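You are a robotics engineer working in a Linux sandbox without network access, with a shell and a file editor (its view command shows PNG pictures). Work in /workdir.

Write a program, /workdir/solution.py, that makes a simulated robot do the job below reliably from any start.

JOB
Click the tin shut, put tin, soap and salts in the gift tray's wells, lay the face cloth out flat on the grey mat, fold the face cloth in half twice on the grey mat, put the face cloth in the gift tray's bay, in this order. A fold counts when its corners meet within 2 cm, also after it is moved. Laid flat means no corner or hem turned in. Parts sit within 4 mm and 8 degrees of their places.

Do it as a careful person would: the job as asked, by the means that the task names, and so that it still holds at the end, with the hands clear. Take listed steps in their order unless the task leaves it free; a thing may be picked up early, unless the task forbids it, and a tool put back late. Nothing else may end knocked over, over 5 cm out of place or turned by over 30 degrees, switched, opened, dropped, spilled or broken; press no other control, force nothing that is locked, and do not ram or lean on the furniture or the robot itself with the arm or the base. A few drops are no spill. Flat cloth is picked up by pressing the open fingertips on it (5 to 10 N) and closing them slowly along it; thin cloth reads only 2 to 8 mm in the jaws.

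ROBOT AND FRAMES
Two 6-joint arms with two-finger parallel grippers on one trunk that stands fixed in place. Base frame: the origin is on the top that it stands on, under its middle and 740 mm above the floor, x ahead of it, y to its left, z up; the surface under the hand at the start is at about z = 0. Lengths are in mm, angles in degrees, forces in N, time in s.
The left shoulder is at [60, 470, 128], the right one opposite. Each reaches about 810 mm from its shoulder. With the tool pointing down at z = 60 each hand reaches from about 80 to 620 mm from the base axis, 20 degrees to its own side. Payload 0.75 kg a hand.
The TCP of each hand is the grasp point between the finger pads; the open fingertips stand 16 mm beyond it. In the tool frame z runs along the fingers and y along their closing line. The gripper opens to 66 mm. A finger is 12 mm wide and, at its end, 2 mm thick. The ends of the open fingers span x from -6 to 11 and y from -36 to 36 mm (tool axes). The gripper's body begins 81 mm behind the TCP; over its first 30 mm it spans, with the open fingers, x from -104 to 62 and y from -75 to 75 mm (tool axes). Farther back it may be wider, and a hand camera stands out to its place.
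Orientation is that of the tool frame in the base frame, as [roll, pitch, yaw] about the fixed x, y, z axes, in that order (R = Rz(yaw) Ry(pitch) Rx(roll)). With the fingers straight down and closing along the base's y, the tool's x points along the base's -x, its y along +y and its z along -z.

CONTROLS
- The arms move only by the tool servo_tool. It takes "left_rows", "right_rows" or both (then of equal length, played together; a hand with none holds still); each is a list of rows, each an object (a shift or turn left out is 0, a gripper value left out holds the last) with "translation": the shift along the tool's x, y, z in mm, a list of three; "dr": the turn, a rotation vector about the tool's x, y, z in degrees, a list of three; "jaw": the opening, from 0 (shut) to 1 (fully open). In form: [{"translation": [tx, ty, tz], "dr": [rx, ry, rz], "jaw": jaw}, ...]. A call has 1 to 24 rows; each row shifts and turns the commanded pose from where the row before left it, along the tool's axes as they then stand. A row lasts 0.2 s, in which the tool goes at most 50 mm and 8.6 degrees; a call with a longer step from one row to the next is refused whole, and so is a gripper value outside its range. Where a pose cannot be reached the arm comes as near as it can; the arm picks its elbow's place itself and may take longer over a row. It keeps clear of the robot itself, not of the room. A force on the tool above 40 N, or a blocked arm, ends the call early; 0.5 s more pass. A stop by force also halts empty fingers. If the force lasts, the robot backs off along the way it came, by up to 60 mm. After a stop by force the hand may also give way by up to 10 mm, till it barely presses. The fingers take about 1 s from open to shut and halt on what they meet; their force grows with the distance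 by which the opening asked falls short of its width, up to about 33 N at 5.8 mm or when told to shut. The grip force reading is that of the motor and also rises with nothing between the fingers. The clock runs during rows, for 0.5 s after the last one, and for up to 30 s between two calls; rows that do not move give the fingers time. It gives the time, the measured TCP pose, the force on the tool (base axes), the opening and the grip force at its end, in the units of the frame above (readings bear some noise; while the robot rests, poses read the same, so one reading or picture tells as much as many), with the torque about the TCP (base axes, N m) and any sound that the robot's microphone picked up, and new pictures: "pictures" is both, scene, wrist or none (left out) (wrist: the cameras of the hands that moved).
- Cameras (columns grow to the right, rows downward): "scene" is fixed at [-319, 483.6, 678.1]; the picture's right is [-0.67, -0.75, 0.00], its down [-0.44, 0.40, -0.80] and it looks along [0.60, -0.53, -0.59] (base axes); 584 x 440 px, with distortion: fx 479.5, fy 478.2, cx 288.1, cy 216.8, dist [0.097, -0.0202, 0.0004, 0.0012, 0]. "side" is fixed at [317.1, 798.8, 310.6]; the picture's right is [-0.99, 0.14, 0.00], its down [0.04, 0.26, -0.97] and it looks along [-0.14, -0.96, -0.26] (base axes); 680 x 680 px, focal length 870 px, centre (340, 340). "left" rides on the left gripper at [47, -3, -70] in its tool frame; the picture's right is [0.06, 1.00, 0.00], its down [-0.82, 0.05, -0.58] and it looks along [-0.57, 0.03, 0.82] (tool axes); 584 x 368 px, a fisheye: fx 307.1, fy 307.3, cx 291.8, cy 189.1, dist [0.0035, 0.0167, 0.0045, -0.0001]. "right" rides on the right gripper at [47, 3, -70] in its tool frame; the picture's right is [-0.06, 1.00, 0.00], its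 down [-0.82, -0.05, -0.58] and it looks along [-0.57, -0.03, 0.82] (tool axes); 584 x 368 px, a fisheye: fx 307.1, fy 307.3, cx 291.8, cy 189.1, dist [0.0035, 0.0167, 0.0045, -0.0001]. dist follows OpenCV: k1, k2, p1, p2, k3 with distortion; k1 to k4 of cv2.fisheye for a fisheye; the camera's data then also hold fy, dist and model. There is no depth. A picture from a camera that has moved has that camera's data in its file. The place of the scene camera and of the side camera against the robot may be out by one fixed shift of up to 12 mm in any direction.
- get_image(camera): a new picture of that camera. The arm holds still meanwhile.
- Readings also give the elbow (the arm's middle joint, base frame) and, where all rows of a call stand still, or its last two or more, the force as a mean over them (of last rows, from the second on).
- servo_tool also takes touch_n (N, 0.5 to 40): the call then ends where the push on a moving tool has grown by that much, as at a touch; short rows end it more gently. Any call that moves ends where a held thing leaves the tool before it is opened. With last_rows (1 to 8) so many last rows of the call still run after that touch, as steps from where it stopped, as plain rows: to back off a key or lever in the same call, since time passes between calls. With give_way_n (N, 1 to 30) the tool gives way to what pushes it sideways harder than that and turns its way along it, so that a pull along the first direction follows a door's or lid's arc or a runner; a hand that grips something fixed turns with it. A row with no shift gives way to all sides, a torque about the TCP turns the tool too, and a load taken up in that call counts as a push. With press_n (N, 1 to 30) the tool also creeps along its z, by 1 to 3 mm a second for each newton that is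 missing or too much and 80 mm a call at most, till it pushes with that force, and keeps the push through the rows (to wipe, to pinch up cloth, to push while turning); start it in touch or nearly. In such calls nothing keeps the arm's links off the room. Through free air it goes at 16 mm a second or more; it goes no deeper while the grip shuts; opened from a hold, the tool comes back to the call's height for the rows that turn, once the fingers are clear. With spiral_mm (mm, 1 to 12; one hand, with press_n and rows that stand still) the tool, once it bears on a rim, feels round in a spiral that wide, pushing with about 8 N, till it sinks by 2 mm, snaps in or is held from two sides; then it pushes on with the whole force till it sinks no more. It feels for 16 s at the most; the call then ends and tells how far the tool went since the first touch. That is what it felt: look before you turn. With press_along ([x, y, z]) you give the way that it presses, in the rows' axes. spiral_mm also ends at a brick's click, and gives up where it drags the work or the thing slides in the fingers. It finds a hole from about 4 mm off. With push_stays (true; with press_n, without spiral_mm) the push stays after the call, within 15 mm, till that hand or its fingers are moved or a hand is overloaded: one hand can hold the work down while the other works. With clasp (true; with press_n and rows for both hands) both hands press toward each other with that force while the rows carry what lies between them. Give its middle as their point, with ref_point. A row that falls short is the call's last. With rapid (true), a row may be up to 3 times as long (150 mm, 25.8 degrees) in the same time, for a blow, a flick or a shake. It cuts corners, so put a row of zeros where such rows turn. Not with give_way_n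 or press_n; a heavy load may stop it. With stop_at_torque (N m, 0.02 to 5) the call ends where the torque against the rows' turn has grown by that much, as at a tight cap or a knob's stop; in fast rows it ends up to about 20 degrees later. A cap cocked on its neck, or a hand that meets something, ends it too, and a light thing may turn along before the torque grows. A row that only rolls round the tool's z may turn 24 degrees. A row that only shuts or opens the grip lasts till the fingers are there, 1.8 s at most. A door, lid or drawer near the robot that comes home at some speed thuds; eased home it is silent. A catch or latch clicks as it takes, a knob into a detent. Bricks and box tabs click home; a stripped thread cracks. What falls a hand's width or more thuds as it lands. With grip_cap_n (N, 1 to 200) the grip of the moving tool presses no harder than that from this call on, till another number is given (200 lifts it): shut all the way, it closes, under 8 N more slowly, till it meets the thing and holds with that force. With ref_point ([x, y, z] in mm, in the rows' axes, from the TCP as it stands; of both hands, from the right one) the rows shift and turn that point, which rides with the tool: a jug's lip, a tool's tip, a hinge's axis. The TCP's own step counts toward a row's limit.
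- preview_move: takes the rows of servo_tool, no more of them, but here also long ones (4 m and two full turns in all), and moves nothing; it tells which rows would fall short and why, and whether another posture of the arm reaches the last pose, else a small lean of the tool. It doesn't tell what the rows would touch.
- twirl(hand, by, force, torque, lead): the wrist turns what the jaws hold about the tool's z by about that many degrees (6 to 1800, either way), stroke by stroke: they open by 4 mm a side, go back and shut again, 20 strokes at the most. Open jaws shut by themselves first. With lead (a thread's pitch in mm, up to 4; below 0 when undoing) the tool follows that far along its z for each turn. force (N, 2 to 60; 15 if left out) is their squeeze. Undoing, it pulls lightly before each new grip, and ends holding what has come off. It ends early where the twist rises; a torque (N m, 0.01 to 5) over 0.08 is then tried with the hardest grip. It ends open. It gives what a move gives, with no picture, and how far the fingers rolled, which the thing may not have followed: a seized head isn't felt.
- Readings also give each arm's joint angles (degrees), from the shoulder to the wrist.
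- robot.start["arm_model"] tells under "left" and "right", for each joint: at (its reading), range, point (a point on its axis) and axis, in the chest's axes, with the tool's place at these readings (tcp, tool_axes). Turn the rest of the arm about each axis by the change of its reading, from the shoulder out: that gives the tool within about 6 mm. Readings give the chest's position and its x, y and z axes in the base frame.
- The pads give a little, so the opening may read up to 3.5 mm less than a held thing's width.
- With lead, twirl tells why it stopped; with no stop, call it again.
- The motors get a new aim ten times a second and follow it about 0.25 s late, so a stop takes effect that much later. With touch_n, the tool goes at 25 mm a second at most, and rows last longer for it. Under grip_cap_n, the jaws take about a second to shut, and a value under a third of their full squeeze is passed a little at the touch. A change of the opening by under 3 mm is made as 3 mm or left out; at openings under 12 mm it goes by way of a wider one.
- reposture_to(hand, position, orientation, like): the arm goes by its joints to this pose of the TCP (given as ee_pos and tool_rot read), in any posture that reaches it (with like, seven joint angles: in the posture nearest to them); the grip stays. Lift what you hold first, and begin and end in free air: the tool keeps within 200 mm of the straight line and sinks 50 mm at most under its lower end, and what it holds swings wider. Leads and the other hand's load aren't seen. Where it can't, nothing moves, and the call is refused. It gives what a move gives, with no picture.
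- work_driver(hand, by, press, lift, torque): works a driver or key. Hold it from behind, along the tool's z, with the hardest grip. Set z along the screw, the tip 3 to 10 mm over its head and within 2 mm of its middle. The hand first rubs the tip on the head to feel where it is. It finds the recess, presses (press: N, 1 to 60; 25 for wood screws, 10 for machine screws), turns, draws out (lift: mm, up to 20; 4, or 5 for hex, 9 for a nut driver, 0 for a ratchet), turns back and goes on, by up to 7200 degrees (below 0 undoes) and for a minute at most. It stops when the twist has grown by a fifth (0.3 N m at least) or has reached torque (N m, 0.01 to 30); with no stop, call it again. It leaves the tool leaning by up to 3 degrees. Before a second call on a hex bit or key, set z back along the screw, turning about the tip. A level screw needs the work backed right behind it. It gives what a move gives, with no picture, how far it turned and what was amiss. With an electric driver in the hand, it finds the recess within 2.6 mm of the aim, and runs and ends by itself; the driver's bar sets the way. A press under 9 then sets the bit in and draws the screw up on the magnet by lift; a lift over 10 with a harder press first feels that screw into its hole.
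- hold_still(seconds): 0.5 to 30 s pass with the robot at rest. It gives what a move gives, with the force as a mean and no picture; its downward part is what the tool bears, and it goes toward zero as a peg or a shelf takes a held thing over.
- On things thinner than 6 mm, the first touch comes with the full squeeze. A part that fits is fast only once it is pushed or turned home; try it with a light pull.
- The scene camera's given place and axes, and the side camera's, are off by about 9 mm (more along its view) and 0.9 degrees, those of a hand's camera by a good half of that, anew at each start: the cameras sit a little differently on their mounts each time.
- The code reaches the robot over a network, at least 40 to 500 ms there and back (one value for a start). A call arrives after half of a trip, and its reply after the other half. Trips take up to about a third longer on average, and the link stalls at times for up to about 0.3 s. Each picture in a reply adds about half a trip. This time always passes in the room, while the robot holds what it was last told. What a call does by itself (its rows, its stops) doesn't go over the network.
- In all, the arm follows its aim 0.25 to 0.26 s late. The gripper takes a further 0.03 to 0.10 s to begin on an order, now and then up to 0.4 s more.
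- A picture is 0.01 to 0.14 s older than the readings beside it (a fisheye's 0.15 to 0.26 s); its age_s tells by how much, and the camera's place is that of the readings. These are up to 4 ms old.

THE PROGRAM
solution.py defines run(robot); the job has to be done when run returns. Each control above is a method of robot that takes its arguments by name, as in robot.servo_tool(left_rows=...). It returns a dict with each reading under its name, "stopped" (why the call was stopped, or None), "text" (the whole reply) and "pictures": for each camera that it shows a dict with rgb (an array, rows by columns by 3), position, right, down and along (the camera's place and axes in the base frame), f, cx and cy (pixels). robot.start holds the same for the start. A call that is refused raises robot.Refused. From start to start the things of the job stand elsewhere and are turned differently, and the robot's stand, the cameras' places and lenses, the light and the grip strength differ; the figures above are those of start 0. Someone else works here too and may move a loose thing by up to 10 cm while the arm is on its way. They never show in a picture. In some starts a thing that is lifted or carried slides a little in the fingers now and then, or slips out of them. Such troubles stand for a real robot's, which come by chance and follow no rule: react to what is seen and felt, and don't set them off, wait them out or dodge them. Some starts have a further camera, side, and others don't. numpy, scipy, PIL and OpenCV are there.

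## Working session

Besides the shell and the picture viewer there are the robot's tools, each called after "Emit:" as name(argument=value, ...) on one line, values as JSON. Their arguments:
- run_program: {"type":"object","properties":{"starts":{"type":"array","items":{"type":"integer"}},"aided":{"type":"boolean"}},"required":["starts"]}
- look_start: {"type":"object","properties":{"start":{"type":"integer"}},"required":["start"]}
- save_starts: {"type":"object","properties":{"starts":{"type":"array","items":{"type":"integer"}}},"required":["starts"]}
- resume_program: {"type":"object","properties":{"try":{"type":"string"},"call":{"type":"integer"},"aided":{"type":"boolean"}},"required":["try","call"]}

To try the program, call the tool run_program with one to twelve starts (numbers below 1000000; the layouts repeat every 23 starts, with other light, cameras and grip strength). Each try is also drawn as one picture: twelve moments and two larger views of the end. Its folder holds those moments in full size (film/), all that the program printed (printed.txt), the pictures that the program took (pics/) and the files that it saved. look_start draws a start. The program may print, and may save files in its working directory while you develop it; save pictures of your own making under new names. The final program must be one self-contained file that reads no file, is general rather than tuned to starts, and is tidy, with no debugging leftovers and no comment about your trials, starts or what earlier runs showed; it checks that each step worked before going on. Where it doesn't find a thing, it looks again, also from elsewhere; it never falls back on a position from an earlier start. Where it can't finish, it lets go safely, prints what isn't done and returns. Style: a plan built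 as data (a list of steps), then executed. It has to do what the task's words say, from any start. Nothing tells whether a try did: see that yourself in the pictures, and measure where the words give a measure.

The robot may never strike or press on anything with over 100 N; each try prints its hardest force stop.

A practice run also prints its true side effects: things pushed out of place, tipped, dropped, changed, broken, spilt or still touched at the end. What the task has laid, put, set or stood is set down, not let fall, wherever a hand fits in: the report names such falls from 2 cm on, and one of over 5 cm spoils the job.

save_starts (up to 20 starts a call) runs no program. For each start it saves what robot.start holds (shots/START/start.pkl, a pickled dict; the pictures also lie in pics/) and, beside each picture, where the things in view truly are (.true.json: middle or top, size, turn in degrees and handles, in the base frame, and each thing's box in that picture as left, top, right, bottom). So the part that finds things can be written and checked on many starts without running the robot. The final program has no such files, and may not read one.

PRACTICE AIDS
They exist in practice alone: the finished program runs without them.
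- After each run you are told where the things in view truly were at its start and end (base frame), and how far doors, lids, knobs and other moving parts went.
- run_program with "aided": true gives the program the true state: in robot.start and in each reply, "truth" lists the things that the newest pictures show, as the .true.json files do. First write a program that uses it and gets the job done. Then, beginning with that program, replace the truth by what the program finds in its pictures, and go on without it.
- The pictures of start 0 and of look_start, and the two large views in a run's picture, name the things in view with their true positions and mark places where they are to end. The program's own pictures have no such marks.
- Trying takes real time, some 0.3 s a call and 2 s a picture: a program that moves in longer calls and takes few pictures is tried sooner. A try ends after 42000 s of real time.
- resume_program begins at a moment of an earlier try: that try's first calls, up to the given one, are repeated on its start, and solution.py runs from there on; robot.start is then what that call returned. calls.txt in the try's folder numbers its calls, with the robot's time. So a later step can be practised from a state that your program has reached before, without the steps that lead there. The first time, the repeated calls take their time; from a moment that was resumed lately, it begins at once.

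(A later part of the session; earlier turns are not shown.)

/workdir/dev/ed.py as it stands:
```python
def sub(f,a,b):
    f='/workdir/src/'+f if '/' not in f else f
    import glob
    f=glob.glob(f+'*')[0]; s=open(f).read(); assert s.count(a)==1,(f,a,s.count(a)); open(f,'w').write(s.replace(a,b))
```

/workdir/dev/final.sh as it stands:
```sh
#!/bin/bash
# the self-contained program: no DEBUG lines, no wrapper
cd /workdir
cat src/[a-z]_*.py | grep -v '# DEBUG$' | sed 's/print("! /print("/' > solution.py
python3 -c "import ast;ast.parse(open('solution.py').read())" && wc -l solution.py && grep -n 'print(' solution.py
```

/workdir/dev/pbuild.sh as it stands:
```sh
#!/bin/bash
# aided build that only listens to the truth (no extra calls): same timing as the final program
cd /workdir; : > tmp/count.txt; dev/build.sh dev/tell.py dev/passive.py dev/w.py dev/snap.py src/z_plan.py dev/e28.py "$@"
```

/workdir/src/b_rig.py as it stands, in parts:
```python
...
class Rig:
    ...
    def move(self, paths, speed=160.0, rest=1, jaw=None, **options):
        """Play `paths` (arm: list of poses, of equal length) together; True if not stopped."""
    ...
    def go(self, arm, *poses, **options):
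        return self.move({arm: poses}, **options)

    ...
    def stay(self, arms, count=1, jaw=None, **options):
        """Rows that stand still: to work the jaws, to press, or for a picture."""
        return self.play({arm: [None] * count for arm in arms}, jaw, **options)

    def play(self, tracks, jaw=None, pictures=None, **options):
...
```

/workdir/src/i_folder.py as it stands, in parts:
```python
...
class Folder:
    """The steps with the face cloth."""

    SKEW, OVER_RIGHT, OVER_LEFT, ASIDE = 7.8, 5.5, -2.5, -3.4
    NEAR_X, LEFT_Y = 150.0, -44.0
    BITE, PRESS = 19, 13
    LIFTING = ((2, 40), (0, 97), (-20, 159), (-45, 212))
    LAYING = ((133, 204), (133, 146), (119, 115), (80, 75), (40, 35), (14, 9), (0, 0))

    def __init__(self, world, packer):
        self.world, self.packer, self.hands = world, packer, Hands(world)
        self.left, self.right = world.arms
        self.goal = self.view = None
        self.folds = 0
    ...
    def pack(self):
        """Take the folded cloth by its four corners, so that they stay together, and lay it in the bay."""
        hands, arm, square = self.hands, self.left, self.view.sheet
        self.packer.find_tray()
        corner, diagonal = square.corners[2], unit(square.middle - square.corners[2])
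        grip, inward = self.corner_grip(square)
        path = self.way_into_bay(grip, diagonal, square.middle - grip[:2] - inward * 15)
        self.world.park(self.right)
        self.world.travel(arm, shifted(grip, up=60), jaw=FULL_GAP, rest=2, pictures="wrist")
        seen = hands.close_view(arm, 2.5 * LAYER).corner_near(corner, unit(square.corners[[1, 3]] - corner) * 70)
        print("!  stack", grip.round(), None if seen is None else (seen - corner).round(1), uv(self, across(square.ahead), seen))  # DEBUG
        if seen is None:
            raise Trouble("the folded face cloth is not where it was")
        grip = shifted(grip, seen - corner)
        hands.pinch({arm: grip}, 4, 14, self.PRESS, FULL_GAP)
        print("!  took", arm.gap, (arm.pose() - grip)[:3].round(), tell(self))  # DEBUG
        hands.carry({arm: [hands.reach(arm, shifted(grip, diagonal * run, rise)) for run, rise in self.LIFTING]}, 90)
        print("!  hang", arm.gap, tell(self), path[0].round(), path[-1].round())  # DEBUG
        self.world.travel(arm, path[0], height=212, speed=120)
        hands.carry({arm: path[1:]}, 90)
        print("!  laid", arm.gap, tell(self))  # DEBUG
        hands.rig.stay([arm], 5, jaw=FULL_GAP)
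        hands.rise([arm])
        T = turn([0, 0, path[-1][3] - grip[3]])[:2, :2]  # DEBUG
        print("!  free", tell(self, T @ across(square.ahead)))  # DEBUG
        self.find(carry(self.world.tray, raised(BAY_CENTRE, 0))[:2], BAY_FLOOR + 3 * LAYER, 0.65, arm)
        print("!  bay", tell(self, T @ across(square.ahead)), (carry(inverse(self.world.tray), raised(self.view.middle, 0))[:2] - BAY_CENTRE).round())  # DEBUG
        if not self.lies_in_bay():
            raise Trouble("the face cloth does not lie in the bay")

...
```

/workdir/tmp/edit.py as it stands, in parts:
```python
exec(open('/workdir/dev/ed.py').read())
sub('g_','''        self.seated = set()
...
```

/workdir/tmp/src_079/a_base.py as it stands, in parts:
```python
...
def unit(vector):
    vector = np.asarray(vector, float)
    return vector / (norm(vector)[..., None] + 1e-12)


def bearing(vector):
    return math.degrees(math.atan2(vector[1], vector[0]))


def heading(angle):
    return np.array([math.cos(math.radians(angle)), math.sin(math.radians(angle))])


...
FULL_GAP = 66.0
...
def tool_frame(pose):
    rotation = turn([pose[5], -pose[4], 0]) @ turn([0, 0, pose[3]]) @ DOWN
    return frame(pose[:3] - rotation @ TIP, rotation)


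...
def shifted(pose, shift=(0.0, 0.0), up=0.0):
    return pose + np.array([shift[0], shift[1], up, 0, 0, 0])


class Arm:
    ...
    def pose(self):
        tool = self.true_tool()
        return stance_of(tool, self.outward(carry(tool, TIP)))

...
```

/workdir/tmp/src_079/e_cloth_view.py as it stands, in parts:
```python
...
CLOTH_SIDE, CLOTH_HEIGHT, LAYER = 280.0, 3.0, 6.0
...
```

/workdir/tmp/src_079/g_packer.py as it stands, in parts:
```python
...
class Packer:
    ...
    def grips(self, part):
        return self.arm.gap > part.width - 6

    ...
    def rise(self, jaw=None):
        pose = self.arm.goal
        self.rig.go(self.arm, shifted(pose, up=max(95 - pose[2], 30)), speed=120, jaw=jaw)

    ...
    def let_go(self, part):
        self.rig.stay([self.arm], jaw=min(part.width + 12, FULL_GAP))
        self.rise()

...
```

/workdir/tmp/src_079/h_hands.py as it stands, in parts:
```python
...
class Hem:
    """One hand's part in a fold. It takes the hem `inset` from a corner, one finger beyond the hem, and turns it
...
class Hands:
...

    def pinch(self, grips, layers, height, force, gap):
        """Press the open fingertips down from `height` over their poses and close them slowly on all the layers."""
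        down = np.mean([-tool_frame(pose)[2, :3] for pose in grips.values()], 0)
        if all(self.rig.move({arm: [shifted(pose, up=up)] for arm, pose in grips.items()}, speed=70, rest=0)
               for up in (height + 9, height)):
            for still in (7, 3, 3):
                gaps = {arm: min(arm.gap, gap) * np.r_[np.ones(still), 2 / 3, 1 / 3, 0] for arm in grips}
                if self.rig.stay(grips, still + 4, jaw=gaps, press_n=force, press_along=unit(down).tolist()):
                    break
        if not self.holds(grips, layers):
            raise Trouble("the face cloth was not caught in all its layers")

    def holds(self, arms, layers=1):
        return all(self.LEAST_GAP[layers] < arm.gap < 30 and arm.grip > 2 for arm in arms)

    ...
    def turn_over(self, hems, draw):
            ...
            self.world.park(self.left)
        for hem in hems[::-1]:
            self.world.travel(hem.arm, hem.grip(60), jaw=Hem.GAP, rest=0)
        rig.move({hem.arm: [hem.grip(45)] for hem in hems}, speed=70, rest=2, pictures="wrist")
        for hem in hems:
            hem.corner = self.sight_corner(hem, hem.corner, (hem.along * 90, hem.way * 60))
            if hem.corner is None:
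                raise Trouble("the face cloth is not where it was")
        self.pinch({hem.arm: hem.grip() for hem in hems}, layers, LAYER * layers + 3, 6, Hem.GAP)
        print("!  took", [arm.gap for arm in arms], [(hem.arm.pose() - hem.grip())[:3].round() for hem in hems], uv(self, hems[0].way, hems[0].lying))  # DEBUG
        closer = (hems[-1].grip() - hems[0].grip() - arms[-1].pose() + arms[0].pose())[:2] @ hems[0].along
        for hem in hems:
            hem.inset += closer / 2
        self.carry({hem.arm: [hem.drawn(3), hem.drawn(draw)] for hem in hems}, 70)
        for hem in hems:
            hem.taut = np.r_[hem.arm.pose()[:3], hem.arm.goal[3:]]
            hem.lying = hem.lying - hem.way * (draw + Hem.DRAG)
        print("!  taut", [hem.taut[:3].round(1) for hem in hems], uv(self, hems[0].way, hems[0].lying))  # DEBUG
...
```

```bash
cd /workdir && mkdir -p tmp/src_081 && cp src/*.py tmp/src_081/ && python3 - <<'E'
exec(open('/workdir/dev/ed.py').read())
sub('h_','''    def pinch(self, grips, layers, height, force, gap):
        """Press the open fingertips down from `height` over their poses and close them slowly on all the layers."""
        down = np.mean([-tool_frame(pose)[2, :3] for pose in grips.values()], 0)
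        if all(self.rig.move({arm: [shifted(pose, up=up)] for arm, pose in grips.items()}, speed=70, rest=0)
               for up in (height + 9, height)):
            for still in (7, 3, 3):
                gaps = {arm: min(arm.gap, gap) * np.r_[np.ones(still), 2 / 3, 1 / 3, 0] for arm in grips}
                if self.rig.stay(grips, still + 4, jaw=gaps, press_n=force, press_along=unit(down).tolist()):
                    break
''','''    def pinch(self, grips, inward, layers, height, force):
        """Press the open fingertips down from `height` over their poses and close them slowly on all the layers.
        The hands go along inward meanwhile, so that the finger on the cloth stays put and drags no layer."""
        down = unit(np.mean([-tool_frame(pose)[2, :3] for pose in grips.values()], 0)).tolist()
        if all(self.rig.move({arm: [shifted(pose, up=up)] for arm, pose in grips.items()}, speed=70, rest=0)
               for up in (height + 9, height)):
            for still in (7, 3, 3):
                shut = np.clip(np.arange(1, 11) / 8, 0, 1)
                tracks = {arm: [None] * still + [shifted(arm.goal, inward * share * arm.gap / 2)
                                                 for share in np.minimum(shut, 0.87)] for arm in grips}
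                gaps = {arm: arm.gap * np.r_[np.ones(still + 1), 1 - shut] for arm in grips}
                if self.rig.play(tracks, jaw=gaps, press_n=force, press_along=down):
                    break
''')
sub('h_','''self.pinch({hem.arm: hem.grip() for hem in hems}, layers, LAYER * layers + 3, 6, Hem.GAP)''','''self.pinch({hem.arm: hem.grip() for hem in hems}, hems[0].way, layers, LAYER * layers + 3, 6)''')
sub('h_','''[(hem.arm.pose() - hem.grip())[:3].round() for hem in hems], uv''','''[(hem.arm.pose() - shifted(hem.grip(), hem.way * 26))[:3].round() for hem in hems], uv''')
sub('i_','BITE, PRESS = 19, 13','BITE, GAP, PRESS = 17, 60, 13')
sub('i_','square.middle - grip[:2] - inward * 15)','square.middle - grip[:2] - inward * 27)')
sub('i_','shifted(grip, up=60), jaw=FULL_GAP, rest=2, pictures="wrist")','shifted(grip, up=60), jaw=self.GAP, rest=2, pictures="wrist")')
sub('i_','''        hands.pinch({arm: grip}, 4, 14, self.PRESS, FULL_GAP)
''','''        hands.pinch({arm: grip}, inward, 4, 14, self.PRESS)
        grip = shifted(grip, inward * 26)
''')
sub('i_','''        hands.rig.stay([arm], 5, jaw=FULL_GAP)
        hands.rise([arm])
''','''        hands.let_go(arm, heading(bearing(inward) + path[-1][3] - grip[3]), self.GAP)
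''')
sub('h_','''    def holds(self, arms, layers=1):''','''    def let_go(self, arm, inward, gap):
        """Undo a pinch: the finger on the cloth stays put as the other lets the hems down."""
        end, shares = arm.goal, np.array([0, 0.25, 0.5, 0.75, 1, 1, 1])
        self.rig.go(arm, shifted(end, up=-5), speed=50, rest=0)
        self.rig.play({arm: [shifted(end, -inward * 24 * share, 3 * share - 5) for share in shares]},
                      jaw=np.r_[22, 33, 44, 55, gap])
        self.rise([arm])

    def holds(self, arms, layers=1):''')
E
grep -n "def play" -A22 src/a_base.py | head -30; dev/pbuild.sh
```

```text
(no output)
```

Emit:
run_program(starts=[461,462,463,464,465,466,467,469,470,471,472,473], aided=true)

```text
start 461: the program ran to its end; ended at 501 s after 189 calls; force stops 1, the hardest at 43 N; side effects: none; picture: runs/082_start461/film.png
truly, at the start (base frame, mm): scrub tin middle [242.0, 86.0, 23.0], turned 88.0 degrees; soap bar middle [340.0, 181.0, 20.0], turned 80.0 degrees; bath salt tube middle [244.0, 186.0, 37.0], turned 88.0 degrees; tin lid middle [339.0, 85.0, 12.0], turned 88.0 degrees; face cloth middle [306.0, -437.0, 22.0], its own corners [[272.0, -508.0, 3.0], [355.0, -454.0, 3.0], [352.0, -302.0, 3.0], [208.0, -481.0, 4.0]], 33% lying open; grey mat top [185.0, -110.0, 0.0], turned 90.0 degrees; gift tray's bay top [297.0, 134.0, 6.0], turned 88.0 degrees; gift tray middle [256.0, 136.0, 12.0], turned 88.0 degrees
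truly, at the end (base frame, mm): scrub tin middle [147.0, 73.0, 29.0], turned 84.0 degrees; soap bar middle [151.0, 147.0, 28.0], turned 88.0 degrees; bath salt tube middle [152.0, 216.0, 37.0], turned 86.0 degrees; tin lid middle [147.0, 73.0, 44.0], turned 88.0 degrees; face cloth middle [305.0, 128.0, 18.0], its own corners [[242.0, 189.0, 40.0], [239.0, 199.0, 22.0], [252.0, 206.0, 18.0], [250.0, 196.0, 13.0]], 26% lying open; grey mat top [185.0, -110.0, 0.0], turned 90.0 degrees; gift tray's bay top [297.0, 134.0, 6.0], turned 88.0 degrees; gift tray middle [256.0, 136.0, 12.0], turned 88.0 degrees; cotton bud pot middle [675.0, -380.0, 48.0], turned -75.0 degrees; jar candle middle [665.0, -500.0, 45.0], turned -100.0 degrees
wall 517 s |

start 462: the program ran to its end; ended at 512 s after 184 calls; force stops 0; side effects: none; picture: runs/082_start462/film.png
truly, at the start (base frame, mm): scrub tin middle [237.0, 245.0, 23.0], turned 31.0 degrees; soap bar middle [369.0, 215.0, 20.0], turned 23.0 degrees; bath salt tube middle [321.0, 298.0, 37.0], turned 31.0 degrees; tin lid middle [289.0, 163.0, 12.0], turned 31.0 degrees; face cloth middle [350.0, -418.0, 20.0], its own corners [[304.0, -480.0, 3.0], [399.0, -447.0, 3.0], [419.0, -292.0, 3.0], [246.0, -448.0, 4.0]], 35% lying open; grey mat top [185.0, -110.0, 0.0], turned 90.0 degrees; gift tray's bay top [307.0, 225.0, 6.0], turned 31.0 degrees; gift tray middle [286.0, 260.0, 12.0], turned 31.0 degrees
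truly, at the end (base frame, mm): scrub tin middle [174.0, 316.0, 29.0], turned 26.0 degrees; soap bar middle [237.0, 355.0, 28.0], turned 31.0 degrees; bath salt tube middle [296.0, 390.0, 37.0], turned 30.0 degrees; tin lid middle [174.0, 316.0, 44.0], turned 30.0 degrees; face cloth middle [320.0, 230.0, 21.0], its own corners [[244.0, 245.0, 45.0], [229.0, 253.0, 35.0], [230.0, 255.0, 26.0], [232.0, 241.0, 10.0]], 25% lying open; grey mat top [185.0, -110.0, 0.0], turned 90.0 degrees; gift tray's bay top [307.0, 225.0, 6.0], turned 31.0 degrees; gift tray middle [286.0, 260.0, 12.0], turned 31.0 degrees; cotton bud pot middle [675.0, -380.0, 48.0], turned -75.0 degrees; jar candle middle [665.0, -500.0, 45.0], turned -100.0 degrees
wall 538 s |

start 463: the program ran to its end; ended at 434 s after 160 calls; force stops 0; side effects: none; picture: runs/082_start463/film.png
truly, at the start (base frame, mm): scrub tin middle [267.0, 243.0, 23.0], turned -96.0 degrees; soap bar middle [164.0, 155.0, 20.0], turned -104.0 degrees; bath salt tube middle [259.0, 143.0, 37.0], turned -96.0 degrees; tin lid middle [170.0, 250.0, 12.0], turned -96.0 degrees; face cloth middle [283.0, -552.0, 21.0], its own corners [[271.0, -627.0, 5.0], [336.0, -551.0, 3.0], [284.0, -411.0, 3.0], [194.0, -623.0, 4.0]], 34% lying open; grey mat top [185.0, -210.0, 0.0], turned 90.0 degrees; gift tray's bay top [209.0, 198.0, 6.0], turned -96.0 degrees; gift tray middle [250.0, 194.0, 12.0], turned -96.0 degrees; cotton bud pot middle [675.0, -480.0, 48.0], turned -75.0 degrees; jar candle middle [665.0, -600.0, 45.0], turned -100.0 degrees
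truly, at the end (base frame, mm): scrub tin middle [364.0, 251.0, 29.0], turned -100.0 degrees; soap bar middle [354.0, 177.0, 28.0], turned -95.0 degrees; bath salt tube middle [347.0, 108.0, 37.0], turned -95.0 degrees; tin lid middle [364.0, 251.0, 44.0], turned -97.0 degrees; face cloth middle [218.0, 192.0, 18.0], its own corners [[171.0, 274.0, 31.0], [172.0, 282.0, 19.0], [184.0, 277.0, 14.0], [177.0, 266.0, 11.0]], 26% lying open; grey mat top [185.0, -210.0, 0.0], turned 90.0 degrees; gift tray's bay top [209.0, 198.0, 6.0], turned -96.0 degrees; gift tray middle [250.0, 194.0, 12.0], turned -96.0 degrees
wall 484 s |

start 464: the program ran to its end; ended at 534 s after 178 calls; force stops 1, the hardest at 46 N; side effects: none; picture: runs/082_start464/film.png
truly, at the start (base frame, mm): scrub tin middle [204.0, 263.0, 23.0], turned -86.0 degrees; soap bar middle [117.0, 158.0, 20.0], turned -94.0 degrees; bath salt tube middle [213.0, 163.0, 37.0], turned -86.0 degrees; tin lid middle [108.0, 254.0, 12.0], turned -86.0 degrees; face cloth middle [310.0, -505.0, 20.0], its own corners [[286.0, -575.0, 4.0], [364.0, -515.0, 3.0], [335.0, -363.0, 3.0], [205.0, -560.0, 4.0]], 35% lying open; grey mat top [185.0, -210.0, 0.0], turned 90.0 degrees; gift tray's bay top [155.0, 209.0, 6.0], turned -86.0 degrees; gift tray middle [196.0, 212.0, 12.0], turned -86.0 degrees
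truly, at the end (base frame, mm): scrub tin middle [298.0, 287.0, 29.0], turned -88.0 degrees; soap bar middle [301.0, 214.0, 28.0], turned -86.0 degrees; bath salt tube middle [307.0, 144.0, 37.0], turned -86.0 degrees; tin lid middle [298.0, 287.0, 44.0], turned -86.0 degrees; face cloth middle [166.0, 206.0, 18.0], its own corners [[106.0, 269.0, 33.0], [104.0, 279.0, 22.0], [111.0, 280.0, 15.0], [106.0, 270.0, 9.0]], 26% lying open; grey mat top [185.0, -210.0, 0.0], turned 90.0 degrees; gift tray's bay top [155.0, 209.0, 6.0], turned -86.0 degrees; gift tray middle [196.0, 212.0, 12.0], turned -86.0 degrees; cotton bud pot middle [675.0, -480.0, 48.0], turned -75.0 degrees
wall 545 s |

start 465: the program ran to its end; ended at 562 s after 205 calls; force stops 0; side effects: none; picture: runs/082_start465/film.png
truly, at the start (base frame, mm): scrub tin middle [288.0, 172.0, 23.0], turned 105.0 degrees; soap bar middle [354.0, 290.0, 20.0], turned 97.0 degrees; bath salt tube middle [261.0, 268.0, 37.0], turned 105.0 degrees; tin lid middle [381.0, 198.0, 12.0], turned 105.0 degrees; face cloth middle [271.0, -333.0, 21.0], its own corners [[260.0, -407.0, 5.0], [327.0, -338.0, 3.0], [285.0, -192.0, 3.0], [178.0, -399.0, 5.0]], 35% lying open; grey mat top [185.0, -60.0, 0.0], turned 90.0 degrees; gift tray's bay top [327.0, 233.0, 6.0], turned 105.0 degrees; gift tray middle [287.0, 223.0, 12.0], turned 105.0 degrees
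truly, at the end (base frame, mm): scrub tin middle [201.0, 131.0, 29.0], turned 102.0 degrees; soap bar middle [182.0, 203.0, 28.0], turned 104.0 degrees; bath salt tube middle [165.0, 270.0, 37.0], turned 104.0 degrees; tin lid middle [201.0, 131.0, 44.0], turned 105.0 degrees; face cloth middle [332.0, 231.0, 21.0], its own corners [[256.0, 277.0, 34.0], [255.0, 293.0, 26.0], [255.0, 293.0, 20.0], [277.0, 276.0, 8.0]], 25% lying open; grey mat top [185.0, -60.0, 0.0], turned 90.0 degrees; gift tray's bay top [327.0, 233.0, 6.0], turned 105.0 degrees; gift tray middle [287.0, 223.0, 12.0], turned 105.0 degrees; jar candle middle [665.0, -450.0, 45.0], turned -100.0 degrees; cotton bud pot middle [675.0, -330.0, 48.0], turned -75.0 degrees
wall 596 s |

start 466: the program ran to its end; ended at 529 s after 206 calls; force stops 0; side effects: none; picture: runs/082_start466/film.png
truly, at the start (base frame, mm): scrub tin middle [285.0, 184.0, 23.0], turned -172.0 degrees; soap bar middle [176.0, 264.0, 20.0], turned 180.0 degrees; bath salt tube middle [186.0, 169.0, 37.0], turned -172.0 degrees; tin lid middle [270.0, 280.0, 12.0], turned -172.0 degrees; face cloth middle [277.0, -406.0, 22.0], its own corners [[249.0, -476.0, 6.0], [329.0, -418.0, 3.0], [301.0, -267.0, 3.0], [179.0, -457.0, 4.0]], 33% lying open; grey mat top [185.0, -110.0, 0.0], turned 90.0 degrees; gift tray's bay top [229.0, 230.0, 6.0], turned -172.0 degrees; gift tray middle [234.0, 189.0, 12.0], turned -172.0 degrees; cotton bud pot middle [675.0, -380.0, 48.0], turned -75.0 degrees
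truly, at the end (base frame, mm): scrub tin middle [314.0, 93.0, 29.0], turned -177.0 degrees; soap bar middle [242.0, 83.0, 28.0], turned -172.0 degrees; bath salt tube middle [172.0, 73.0, 37.0], turned -173.0 degrees; tin lid middle [314.0, 93.0, 44.0], turned -172.0 degrees; face cloth middle [234.0, 225.0, 19.0], its own corners [[180.0, 279.0, 45.0], [178.0, 297.0, 45.0], [179.0, 299.0, 34.0], [178.0, 281.0, 9.0]], 25% lying open; grey mat top [185.0, -110.0, 0.0], turned 90.0 degrees; gift tray's bay top [229.0, 230.0, 6.0], turned -172.0 degrees; gift tray middle [234.0, 189.0, 12.0], turned -172.0 degrees; cotton bud pot middle [675.0, -380.0, 48.0], turned -75.0 degrees; jar candle middle [665.0, -500.0, 45.0], turned -100.0 degrees
wall 576 s |

start 467: the program ran to its end; ended at 597 s after 203 calls; force stops 0; side effects: none; picture: runs/082_start467/film.png
truly, at the start (base frame, mm): scrub tin middle [304.0, 177.0, 23.0], turned -175.0 degrees; soap bar middle [198.0, 263.0, 20.0], turned 177.0 degrees; bath salt tube middle [204.0, 167.0, 37.0], turned -175.0 degrees; tin lid middle [294.0, 274.0, 12.0], turned -175.0 degrees; face cloth middle [316.0, -575.0, 21.0], its own corners [[284.0, -648.0, 5.0], [366.0, -592.0, 3.0], [358.0, -439.0, 3.0], [210.0, -613.0, 5.0]], 34% lying open; grey mat top [185.0, -210.0, 0.0], turned 90.0 degrees; gift tray's bay top [250.0, 226.0, 6.0], turned -175.0 degrees; gift tray middle [253.0, 185.0, 12.0], turned -175.0 degrees
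truly, at the end (base frame, mm): scrub tin middle [329.0, 85.0, 29.0], turned -180.0 degrees; soap bar middle [255.0, 78.0, 28.0], turned -175.0 degrees; bath salt tube middle [185.0, 73.0, 37.0], turned -175.0 degrees; tin lid middle [329.0, 85.0, 44.0], turned -176.0 degrees; face cloth middle [254.0, 221.0, 18.0], its own corners [[186.0, 275.0, 27.0], [187.0, 293.0, 21.0], [188.0, 293.0, 15.0], [199.0, 291.0, 9.0]], 25% lying open; grey mat top [185.0, -210.0, 0.0], turned 90.0 degrees; gift tray's bay top [250.0, 226.0, 6.0], turned -175.0 degrees; gift tray middle [253.0, 185.0, 12.0], turned -175.0 degrees; cotton bud pot middle [675.0, -480.0, 48.0], turned -75.0 degrees
wall 593 s |

start 469: the program ran to its end; ended at 430 s after 164 calls; force stops 1, the hardest at 45 N; side effects: none; picture: runs/082_start469/film.png
truly, at the start (base frame, mm): scrub tin middle [299.0, 244.0, 23.0], turned -136.0 degrees; soap bar middle [163.0, 243.0, 20.0], turned -144.0 degrees; bath salt tube middle [229.0, 173.0, 37.0], turned -136.0 degrees; tin lid middle [230.0, 312.0, 12.0], turned -136.0 degrees; face cloth middle [305.0, -537.0, 21.0], its own corners [[285.0, -610.0, 7.0], [361.0, -547.0, 3.0], [327.0, -397.0, 3.0], [213.0, -598.0, 4.0]], 34% lying open; grey mat top [185.0, -210.0, 0.0], turned 90.0 degrees; gift tray's bay top [226.0, 247.0, 6.0], turned -136.0 degrees; gift tray middle [255.0, 218.0, 12.0], turned -136.0 degrees
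truly, at the end (base frame, mm): scrub tin middle [378.0, 190.0, 29.0], turned -140.0 degrees; soap bar middle [324.0, 137.0, 28.0], turned -136.0 degrees; bath salt tube middle [275.0, 89.0, 37.0], turned -136.0 degrees; tin lid middle [378.0, 190.0, 44.0], turned -136.0 degrees; face cloth middle [233.0, 240.0, 20.0], its own corners [[221.0, 334.0, 25.0], [241.0, 337.0, 21.0], [238.0, 331.0, 15.0], [243.0, 323.0, 9.0]], 27% lying open; grey mat top [185.0, -210.0, 0.0], turned 90.0 degrees; gift tray's bay top [226.0, 247.0, 6.0], turned -136.0 degrees; gift tray middle [255.0, 218.0, 12.0], turned -136.0 degrees; cotton bud pot middle [675.0, -480.0, 48.0], turned -75.0 degrees
wall 474 s |

start 470: the program ran to its end; ended at 437 s after 167 calls; force stops 1, the hardest at 46 N; side effects: none; picture: runs/082_start470/film.png
truly, at the start (base frame, mm): scrub tin middle [221.0, 225.0, 23.0], turned -9.0 degrees; soap bar middle [304.0, 118.0, 20.0], turned -17.0 degrees; bath salt tube middle [321.0, 212.0, 37.0], turned -9.0 degrees; tin lid middle [209.0, 129.0, 12.0], turned -9.0 degrees; face cloth middle [302.0, -391.0, 21.0], its own corners [[282.0, -464.0, 8.0], [356.0, -397.0, 3.0], [315.0, -250.0, 3.0], [216.0, -455.0, 5.0]], 33% lying open; grey mat top [185.0, -110.0, 0.0], turned 90.0 degrees; gift tray's bay top [263.0, 165.0, 6.0], turned -9.0 degrees; gift tray middle [269.0, 206.0, 12.0], turned -9.0 degrees; cotton bud pot middle [675.0, -380.0, 48.0], turned -75.0 degrees
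truly, at the end (base frame, mm): scrub tin middle [218.0, 320.0, 29.0], turned -10.0 degrees; soap bar middle [292.0, 311.0, 28.0], turned -8.0 degrees; bath salt tube middle [359.0, 300.0, 37.0], turned -8.0 degrees; tin lid middle [218.0, 320.0, 44.0], turned -9.0 degrees; face cloth middle [270.0, 157.0, 21.0], its own corners [[226.0, 233.0, 33.0], [216.0, 235.0, 15.0], [232.0, 242.0, 15.0], [231.0, 232.0, 10.0]], 25% lying open; grey mat top [185.0, -110.0, 0.0], turned 90.0 degrees; gift tray's bay top [263.0, 165.0, 6.0], turned -8.0 degrees; gift tray middle [269.0, 206.0, 12.0], turned -8.0 degrees; cotton bud pot middle [675.0, -380.0, 48.0], turned -75.0 degrees
wall 488 s |

start 471: the program ran to its end; ended at 415 s after 157 calls; force stops 0; side effects: none; picture: runs/082_start471/film.png
truly, at the start (base frame, mm): scrub tin middle [231.0, 211.0, 23.0], turned -39.0 degrees; soap bar middle [249.0, 76.0, 20.0], turned -47.0 degrees; bath salt tube middle [311.0, 150.0, 37.0], turned -39.0 degrees; tin lid middle [172.0, 134.0, 12.0], turned -39.0 degrees; face cloth middle [285.0, -480.0, 23.0], its own corners [[284.0, -554.0, 6.0], [335.0, -471.0, 3.0], [251.0, -342.0, 3.0], [225.0, -564.0, 4.0]], 31% lying open; grey mat top [185.0, -210.0, 0.0], turned 90.0 degrees; gift tray's bay top [237.0, 138.0, 6.0], turned -39.0 degrees; gift tray middle [263.0, 170.0, 12.0], turned -39.0 degrees; cotton bud pot middle [675.0, -480.0, 48.0], turned -75.0 degrees; jar candle middle [665.0, -600.0, 45.0], turned -100.0 degrees
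truly, at the end (base frame, mm): scrub tin middle [277.0, 294.0, 29.0], turned -41.0 degrees; soap bar middle [334.0, 249.0, 28.0], turned -38.0 degrees; bath salt tube middle [388.0, 206.0, 37.0], turned -39.0 degrees; tin lid middle [277.0, 294.0, 44.0], turned -39.0 degrees; face cloth middle [237.0, 128.0, 18.0], its own corners [[237.0, 214.0, 31.0], [248.0, 224.0, 26.0], [248.0, 225.0, 20.0], [248.0, 216.0, 10.0]], 26% lying open; grey mat top [185.0, -210.0, 0.0], turned 90.0 degrees; gift tray's bay top [237.0, 138.0, 6.0], turned -39.0 degrees; gift tray middle [263.0, 170.0, 12.0], turned -39.0 degrees
wall 466 s |

start 472: the program ran to its end; ended at 421 s after 163 calls; force stops 0; side effects: none; picture: runs/082_start472/film.png
truly, at the start (base frame, mm): scrub tin middle [222.0, 262.0, 23.0], turned -75.0 degrees; soap bar middle [156.0, 144.0, 20.0], turned -83.0 degrees; bath salt tube middle [249.0, 166.0, 37.0], turned -75.0 degrees; tin lid middle [129.0, 236.0, 12.0], turned -75.0 degrees; face cloth middle [309.0, -542.0, 23.0], its own corners [[299.0, -616.0, 5.0], [359.0, -537.0, 3.0], [291.0, -402.0, 3.0], [231.0, -619.0, 4.0]], 32% lying open; grey mat top [185.0, -210.0, 0.0], turned 90.0 degrees; gift tray's bay top [183.0, 201.0, 6.0], turned -75.0 degrees; gift tray middle [223.0, 211.0, 12.0], turned -75.0 degrees
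truly, at the end (base frame, mm): scrub tin middle [309.0, 303.0, 29.0], turned -82.0 degrees; soap bar middle [327.0, 230.0, 28.0], turned -75.0 degrees; bath salt tube middle [345.0, 164.0, 37.0], turned -76.0 degrees; tin lid middle [309.0, 303.0, 44.0], turned -76.0 degrees; face cloth middle [189.0, 194.0, 18.0], its own corners [[115.0, 242.0, 29.0], [112.0, 260.0, 20.0], [116.0, 259.0, 14.0], [125.0, 249.0, 9.0]], 27% lying open; grey mat top [185.0, -210.0, 0.0], turned 90.0 degrees; gift tray's bay top [183.0, 201.0, 6.0], turned -75.0 degrees; gift tray middle [223.0, 211.0, 12.0], turned -75.0 degrees; cotton bud pot middle [675.0, -480.0, 48.0], turned -75.0 degrees
wall 451 s |

start 473: the program ran to its end; ended at 439 s after 152 calls; force stops 1, the hardest at 44 N; side effects: none; picture: runs/082_start473/film.png
truly, at the start (base frame, mm): scrub tin middle [195.0, 181.0, 23.0], turned 40.0 degrees; soap bar middle [330.0, 170.0, 20.0], turned 32.0 degrees; bath salt tube middle [271.0, 246.0, 37.0], turned 40.0 degrees; tin lid middle [258.0, 107.0, 12.0], turned 40.0 degrees; face cloth middle [306.0, -482.0, 23.0], its own corners [[293.0, -555.0, 7.0], [358.0, -481.0, 3.0], [296.0, -343.0, 3.0], [228.0, -554.0, 4.0]], 32% lying open; grey mat top [185.0, -210.0, 0.0], turned 90.0 degrees; gift tray's bay top [267.0, 171.0, 6.0], turned 40.0 degrees; gift tray middle [241.0, 203.0, 12.0], turned 40.0 degrees; cotton bud pot middle [675.0, -480.0, 48.0], turned -75.0 degrees; jar candle middle [665.0, -600.0, 45.0], turned -100.0 degrees
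truly, at the end (base frame, mm): scrub tin middle [121.0, 243.0, 29.0], turned 35.0 degrees; soap bar middle [178.0, 289.0, 28.0], turned 40.0 degrees; bath salt tube middle [231.0, 333.0, 37.0], turned 39.0 degrees; tin lid middle [121.0, 243.0, 44.0], turned 40.0 degrees; face cloth middle [278.0, 166.0, 18.0], its own corners [[197.0, 197.0, 32.0], [187.0, 209.0, 23.0], [188.0, 201.0, 17.0], [192.0, 185.0, 13.0]], 26% lying open; grey mat top [185.0, -210.0, 0.0], turned 90.0 degrees; gift tray's bay top [267.0, 171.0, 6.0], turned 40.0 degrees; gift tray middle [241.0, 203.0, 12.0], turned 40.0 degrees; cotton bud pot middle [675.0, -480.0, 48.0], turned -75.0 degrees
wall 512 s |
```

```bash
cd /workdir; python3 dev/t48.py 82; python3 dev/t105.py 82; cat dev/t100.py; for s in 461 464 469 470 473; do echo == $s; grep -n -B3 -A3 -i "stopped\|force on" runs/082_start$s/trace.txt | cut -c1-210 | head -14; done
```

```text
start variant         | fold1 R(s,x) L(s,x) | max c0-c1 | c2-c3 | mov-lie  z0 || bay max ...
461                 | 15  10  12 -10 || 20: -12   4 |  9   8 | -8  -2 z24 || 20: -10   3 | 10   2 | -8 -10 z40
462                 |  7   4   6  -5 || 28: -25   9 |  6   4 |-10  10 z28 || 17: -15   7 | 12   7 | -2   5 z45
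463                 | 15   9  11 -14 || 17: -10   3 | 11  13 | -0   1 z23 || 17:  -8   0 | 12   6 |  6 -10 z31
464                 | 11   1   6 -12 || 13: -12   2 |  7  11 | -2   4 z25 || 12: -10   1 |  9   6 | -0  -4 z33
465                 |  9   0   6  -7 || 16: -15   2 |  6   7 | -6   4 z24 || 28: -16  -4 | 23 -16 |  4 -10 z34
466                 | 13   6   8 -14 || 21: -21   1 |  4  11 | -8   5 z24 || 20: -18  -2 | 18   4 | -2   0 z45
467                 |  8   4   5  -8 || 23: -23  -3 |  2   6 |-10   4 z21 || 21: -17  -4 |  3 -10 | -7  -8 z27
469                 |  6  -2   1  -5 || 17: -16  -5 |  1   3 |  2   3 z22 || 25: -16 -13 |  2  -9 |  0 -13 z25
470                 | 17  13  10 -16 || 18:  -4  11 | 11  13 | -6  -1 z29 || 17:  -1  10 | 10   0 | -4 -10 z33
471                 | 12   7   8 -10 || 18: -18   1 |  3   6 | -6   6 z21 || 16: -14  -3 |  7  -5 | -4  -3 z31
472                 | 10   6   6  -8 || 26: -26   1 |  6   6 |-10   2 z21 || 18: -18  -3 | 12  -6 |  0  -8 z29
473                 | 14  14   8 -11 || 24: -14  11 |  8   8 |  0  14 z26 || 25: -16   0 | 15   8 |  6   8 z32
mat   mean  24 -24  24 |  41 -26  16 |  41 -25  10 |  35 -33   5    sd 6.7 5.3 2.5 | 5.9 4.9 1.8 | 6.4 5.8 0.8 | 7.4 5.1 0.9
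took  mean  15   2  37 |  26  -2  37 |  27  -7  30 |  19  -7  18    sd 6.0 4.6 6.0 | 5.7 5.1 4.1 | 5.7 4.9 4.8 | 6.1 4.5 4.1
laid  mean  16   1  45 |  27  -2  46 |  28  -7  38 |  19  -9  22    sd 5.6 4.3 6.2 | 5.6 5.3 3.9 | 5.9 5.6 5.4 | 4.5 4.7 6.7
free  mean  26 -25  28 |  39 -24  19 |  39 -20  13 |  28 -19   4    sd 4.5 8.0 6.2 | 6.1 6.0 7.7 | 5.8 6.9 5.7 | 5.4 7.2 1.5
461  9.2  8.7 spin  -3 -89  13  -8 |z took  44  45  33  24 |laid  53  53  41  32 |mat  -8  -3 -12   3   9   8 |change   1  -8   2   1   1  -6
462 12.2 10.7 spin  36 -93  13  -4 |z took  34  41  37   7 |laid  42  51  44  13 |mat -10  10 -25   8   6   4 |change   7  -5  10  -0   6   3
463  9.2  8.8 spin  -4 -90  13  -5 |z took  37  36  21  20 |laid  45  43  28  27 |mat  -0   1 -10   3  11  13 |change   6 -10   2  -3   0  -7
464 10.5  9.5 spin   4 -90  13  -4 |z took  37  38  24  16 |laid  44  44  30  18 |mat  -3   4 -12   2   7  11 |change   2  -8   2  -1   3  -5
465  8.6  8.4 spin  17 -93  13  -0 |z took  36  38  35  20 |laid  45  47  44  13 |mat  -6   4 -15   1   5   7 |change  10 -14  -1  -5  18 -23
466  9.6  8.6 spin  14 -94  13  -1 |z took  32  34  27  19 |laid  41  44  35  12 |mat  -8   5 -21   1   4  11 |change   6  -5   3  -3  14  -6
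467  9.2  8.7 spin   5 -91  13  -4 |z took  44  39  34  18 |laid  51  47  41  24 |mat -10   2 -23  -5   2   6 |change   3 -11   5   2   2 -17
469  9.8  9.1 spin -42 -92  13  -5 |z took  46  36  31  21 |laid  55  46  39  29 |mat   3   3 -16  -5   1   3 |change  -3 -16   0  -8   1 -12
470 11.6 11.1 spin  -5 -92  13  -5 |z took  35  29  23  18 |laid  44  39  30  27 |mat  -7  -1  -4  11  11  14 |change   2  -9   3  -1  -1 -14
471 10.2  8.6 spin -37 -91  13  -8 |z took  34  35  31  17 |laid  44  46  42  22 |mat  -7   6 -18   0   3   6 |change   2 -10   4  -4   5 -11
472  8.7  8.5 spin  17 -92  13  -4 |z took  39  43  32  17 |laid  47  49  40  22 |mat -10   1 -26   0   6   6 |change   9  -9   8  -3   6 -12
473 11.1  9.2 spin  39 -88  13  -4 |z took  23  35  31  23 |laid  30  40  38  30 |mat  -0  14 -14  11   8   8 |change   7  -7  -1 -11   7  -1
change [ 4.4 -9.2  3.  -3.   5.2 -9.3] [3.5 3.1 3.1 3.4 5.4 6.7]
[[ 1.   0.3  0.3 -0.1  0.6  0. ]
 [ 0.3  1.   0.4  0.3  0.1  0.7]
 [ 0.3  0.4  1.   0.6 -0.1  0.3]
 [-0.1  0.3  0.6  1.  -0.3 -0.1]
 [ 0.6  0.1 -0.1 -0.3  1.  -0.2]
 [ 0.   0.7  0.3 -0.1 -0.2  1. ]]
import sys,re,glob,numpy as np
exec(open('/workdir/dev/t48.py').read().split('import os')[0])
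print('start|plan c0-c1|tilt lean et|sight|gap|took c0 c1 (rel plan c0)|apexlen| apex c0-c1 | done A split p t| wiped A split p t z0 top')
rows=[]
for run in sys.argv[1:]:
  for d in sorted(glob.glob('/workdir/runs/%03d_*'%int(run)),key=lambda d:int(d.split('start')[1])):
    S=open(d+'/trace.txt').read()
    if 'snap 8' not in S or 'snap 9' not in S: continue
    T=[l[1:].strip() for l in S.split('snap 8')[-1].split('snap 9')[0].split('\n') if l.startswith('!')]; g=lambda t:[l for l in T if l.startswith(t)][-1]
    tail=lambda l:q(l.split(']')[-1] if '<' not in l else l.split('<')[0])
    P,K,A,D,W=(tail(g(t)) for t in('plan','took','apex','done','wiped'))
    pl=re.findall(r'-?\d+',g('plan').split(']')[0]); gap=float(re.findall(r'[\d.]+',g('took'))[0])
    s=lambda Q:'%s %3.0f %s'%(f((Q[0]-Q[1])[:2]),(Q[2]-Q[3]-Q[0]+Q[1])[0],f((Q[:2].mean(0)-Q[2:].mean(0))[:2]))
    sp=(W[2]-W[3]-W[0]+W[1])[0]
    rows.append((sp,'%s|%s|%s|%4.1f|%s %s|%s|%s|%s|%s %2.0f %s'%(d.split('start')[1],f((P[0]-P[1])[:2]),f(list(map(int,pl))),gap,f(K[0]-P[0]),f(K[1]-P[0]),g('apex').split("'")[1],f(A[0]-A[1]),s(D),s(W),W[0,2],g('wiped').split('top')[1][:-1])))
for r in sorted(rows): print(r[1])
== 461
284-!  corner [-5.8 -5.2]
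285-#157 t416.6 w367 R [ 187.7 -316.3   40.7] F[ 1. -0.  4.] g60.2/0  
286-#158 t417.4 w368 R [ 187.5 -315.8   31. ] F[-0.  0.  4.] g60.2/0  
287:#159 t420.1 w373 R [ 189.8 -316.9   20. ] F[1. 3. 2.] g49.0/0  stops so far: 1, the hardest at 43 N | stopped in row 11 (right hand): the force on the tool passed its limit at 43 N (the readings are from af
288-#160 t423.3 w385 R [ 192.4 -298.1   21.6] F[ 0. -4.  8.] g7.0/26  stops so far: 1, the hardest at 43 N
289-   true [[175, -319, 11], [159, -298, 37], [155, -61, 14], [146, -72, 7]] way [0.0341, 0.9994] o [144.4, -40.1]
290-!  took [7.0] [array([ 4., -8.,  5.])] -278,40,11 -257,23,37 -21,11,14 -32,3,7
== 464
275-!  corner [-5.  -3.6]
276-#146 t432.0 w366 R [ 186.8 -299.4   44.3] F[ 1. -0.  4.] g60.5/0  
277-#147 t433.2 w366 R [ 186.7 -302.    34.8] F[-0.  1.  4.] g60.5/0  
278:#148 t436.1 w372 R [ 187.8 -301.8   23.6] F[-1.  2.  5.] g53.2/0  stops so far: 1, the hardest at 46 N | stopped in row 10 (right hand): the force on the tool passed its limit at 46 N (the readings are from
279-#149 t444.5 w405 R [ 191.5 -281.9   25.6] F[-0. -3.  9.] g7.8/31  stops so far: 1, the hardest at 46 N
280-   true [[171, -312, 10], [158, -292, 36], [155, -48, 15], [142, -56, 6]] way [0.0153, 0.9999] o [144.0, -35.7]
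281-!  took [7.8] [array([ 3., -6.,  5.])] -276,31,10 -256,18,36 -12,11,15 -20,-2,6
== 469
246-!  corner [ 1.8 -1. ]
247-#132 t343.3 w309 R [ 195.8 -315.4   39.6] F[ 1. -0.  3.] g60.0/0  
248-#133 t344.1 w309 R [ 194.9 -315.8   29.3] F[-1.  1.  4.] g60.0/0  
249:#134 t346.7 w314 R [ 198.2 -316.1   19.2] F[ 4.  5. -0.] g52.6/0  stops so far: 1, the hardest at 45 N | stopped in row 11 (right hand): the force on the tool passed its limit at 45 N (the readings are from
250-#135 t349.9 w324 R [ 198.5 -297.4   20.3] F[-2. -5.  7.] g7.9/17  stops so far: 1, the hardest at 45 N
251-   true [[174, -322, 3], [165, -316, 11], [142, -63, 16], [137, -65, 7]] way [-0.0257, 0.9997] o [135.6, -51.2]
252-!  took [7.9] [array([ 4., -8.,  6.])] -272,31,3 -265,23,11 -12,6,16 -14,1,7
== 470
250-!  corner [-7.4 -3.2]
251-#135 t343.0 w316 R [ 185.1 -312.8   39.4] F[1. 0. 3.] g60.5/0  
252-#136 t343.9 w317 R [ 184.9 -312.6   29.7] F[0. 1. 3.] g60.5/0  
253:#137 t346.6 w322 R [ 186.6 -313.3   19.2] F[ 3.  5. -0.] g52.8/0  stops so far: 1, the hardest at 46 N | stopped in row 11 (right hand): the force on the tool passed its limit at 46 N (the readings are from
254-#138 t355.2 w354 R [ 187.8 -293.9   20.5] F[-1. -4.  8.] g7.5/16  stops so far: 1, the hardest at 46 N
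255-   true [[171, -308, 14], [149, -300, 32], [161, -49, 14], [145, -60, 6]] way [0.0381, 0.9993] o [149.2, -34.6]
256-!  took [7.5] [array([ 2., -8.,  5.])] -272,32,14 -265,10,32 -14,12,14 -26,-3,6
== 473
230-!  corner [-4.6 -2. ]
231-#120 t336.8 w300 R [ 186.2 -309.1   36.8] F[1. 0. 4.] g60.5/0  
232-#121 t338.0 w301 R [ 184.8 -309.2   27.9] F[0. 0. 5.] g60.5/0  
233:#122 t340.9 w308 R [ 187.  -310.    17.5] F[2. 3. 0.] g50.6/0  stops so far: 1, the hardest at 44 N | stopped in row 10 (right hand): the force on the tool passed its limit at 44 N (the readings are from af
234-#123 t349.2 w340 R [ 188.3 -290.9   18.7] F[-2. -4. 10.] g8.7/12  stops so far: 1, the hardest at 44 N
235-   true [[161, -297, 20], [162, -285, 45], [145, -50, 15], [134, -59, 5]] way [-0.0078, 1.0] o [144.3, -37.6]
236-!  took [8.7] [array([ 3., -8.,  5.])] -260,15,20 -248,16,45 -12,1,15 -21,-10,5
```

```bash
cd /workdir && cp tmp/src_081/*.py src/ && dev/final.sh; ls runs/080_start445 runs/080_start445/pics | head -30; cat runs/080_start445/printed.txt; grep -n -i "stop\|force" runs/080_start445/calls.txt | head; sed -n '1,6p;150,175p' runs/080_start445/calls.txt | cut -c1-200
```

```text
2235 solution.py
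2229:            print("could not " + steps[index].name + ":", trouble)
2233:                print("not done:", "; ".join(step.name for step in steps[index:]))
runs/080_start445:
calls.txt
film
film.png
pics
printed.txt
solution.py

runs/080_start445/pics:
000_left.json
000_left.png
000_right.json
000_right.png
000_scene.json
000_scene.png
000_side.json
000_side.png
002_left.json
002_left.png
004_left.json
004_left.png
005_left.json
005_left.png
007_left.json
007_left.png
008_left.json
008_left.png
013_right.json
013_right.png
015_right.json
1 2.9 s servo_tool
2 5.5 s servo_tool
3 8.9 s servo_tool
4 13.1 s servo_tool
5 17.5 s servo_tool
6 21.9 s servo_tool
150 379.9 s servo_tool
151 381.1 s servo_tool
152 386.5 s servo_tool
153 387.9 s servo_tool
154 390.5 s servo_tool
155 396.1 s servo_tool
156 397.6 s servo_tool
157 399.1 s servo_tool
158 399.8 s servo_tool
159 403.4 s servo_tool
160 404.6 s servo_tool
161 410.1 s servo_tool
162 411.5 s servo_tool
163 414.1 s servo_tool
164 419.6 s servo_tool
165 424.8 s servo_tool
166 427.5 s servo_tool
167 433.0 s servo_tool
168 436.4 s servo_tool
169 439.2 s servo_tool
170 444.9 s servo_tool
171 448.3 s servo_tool
172 450.9 s servo_tool
173 452.4 s servo_tool
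174 455.1 s servo_tool
175 460.4 s servo_tool
```

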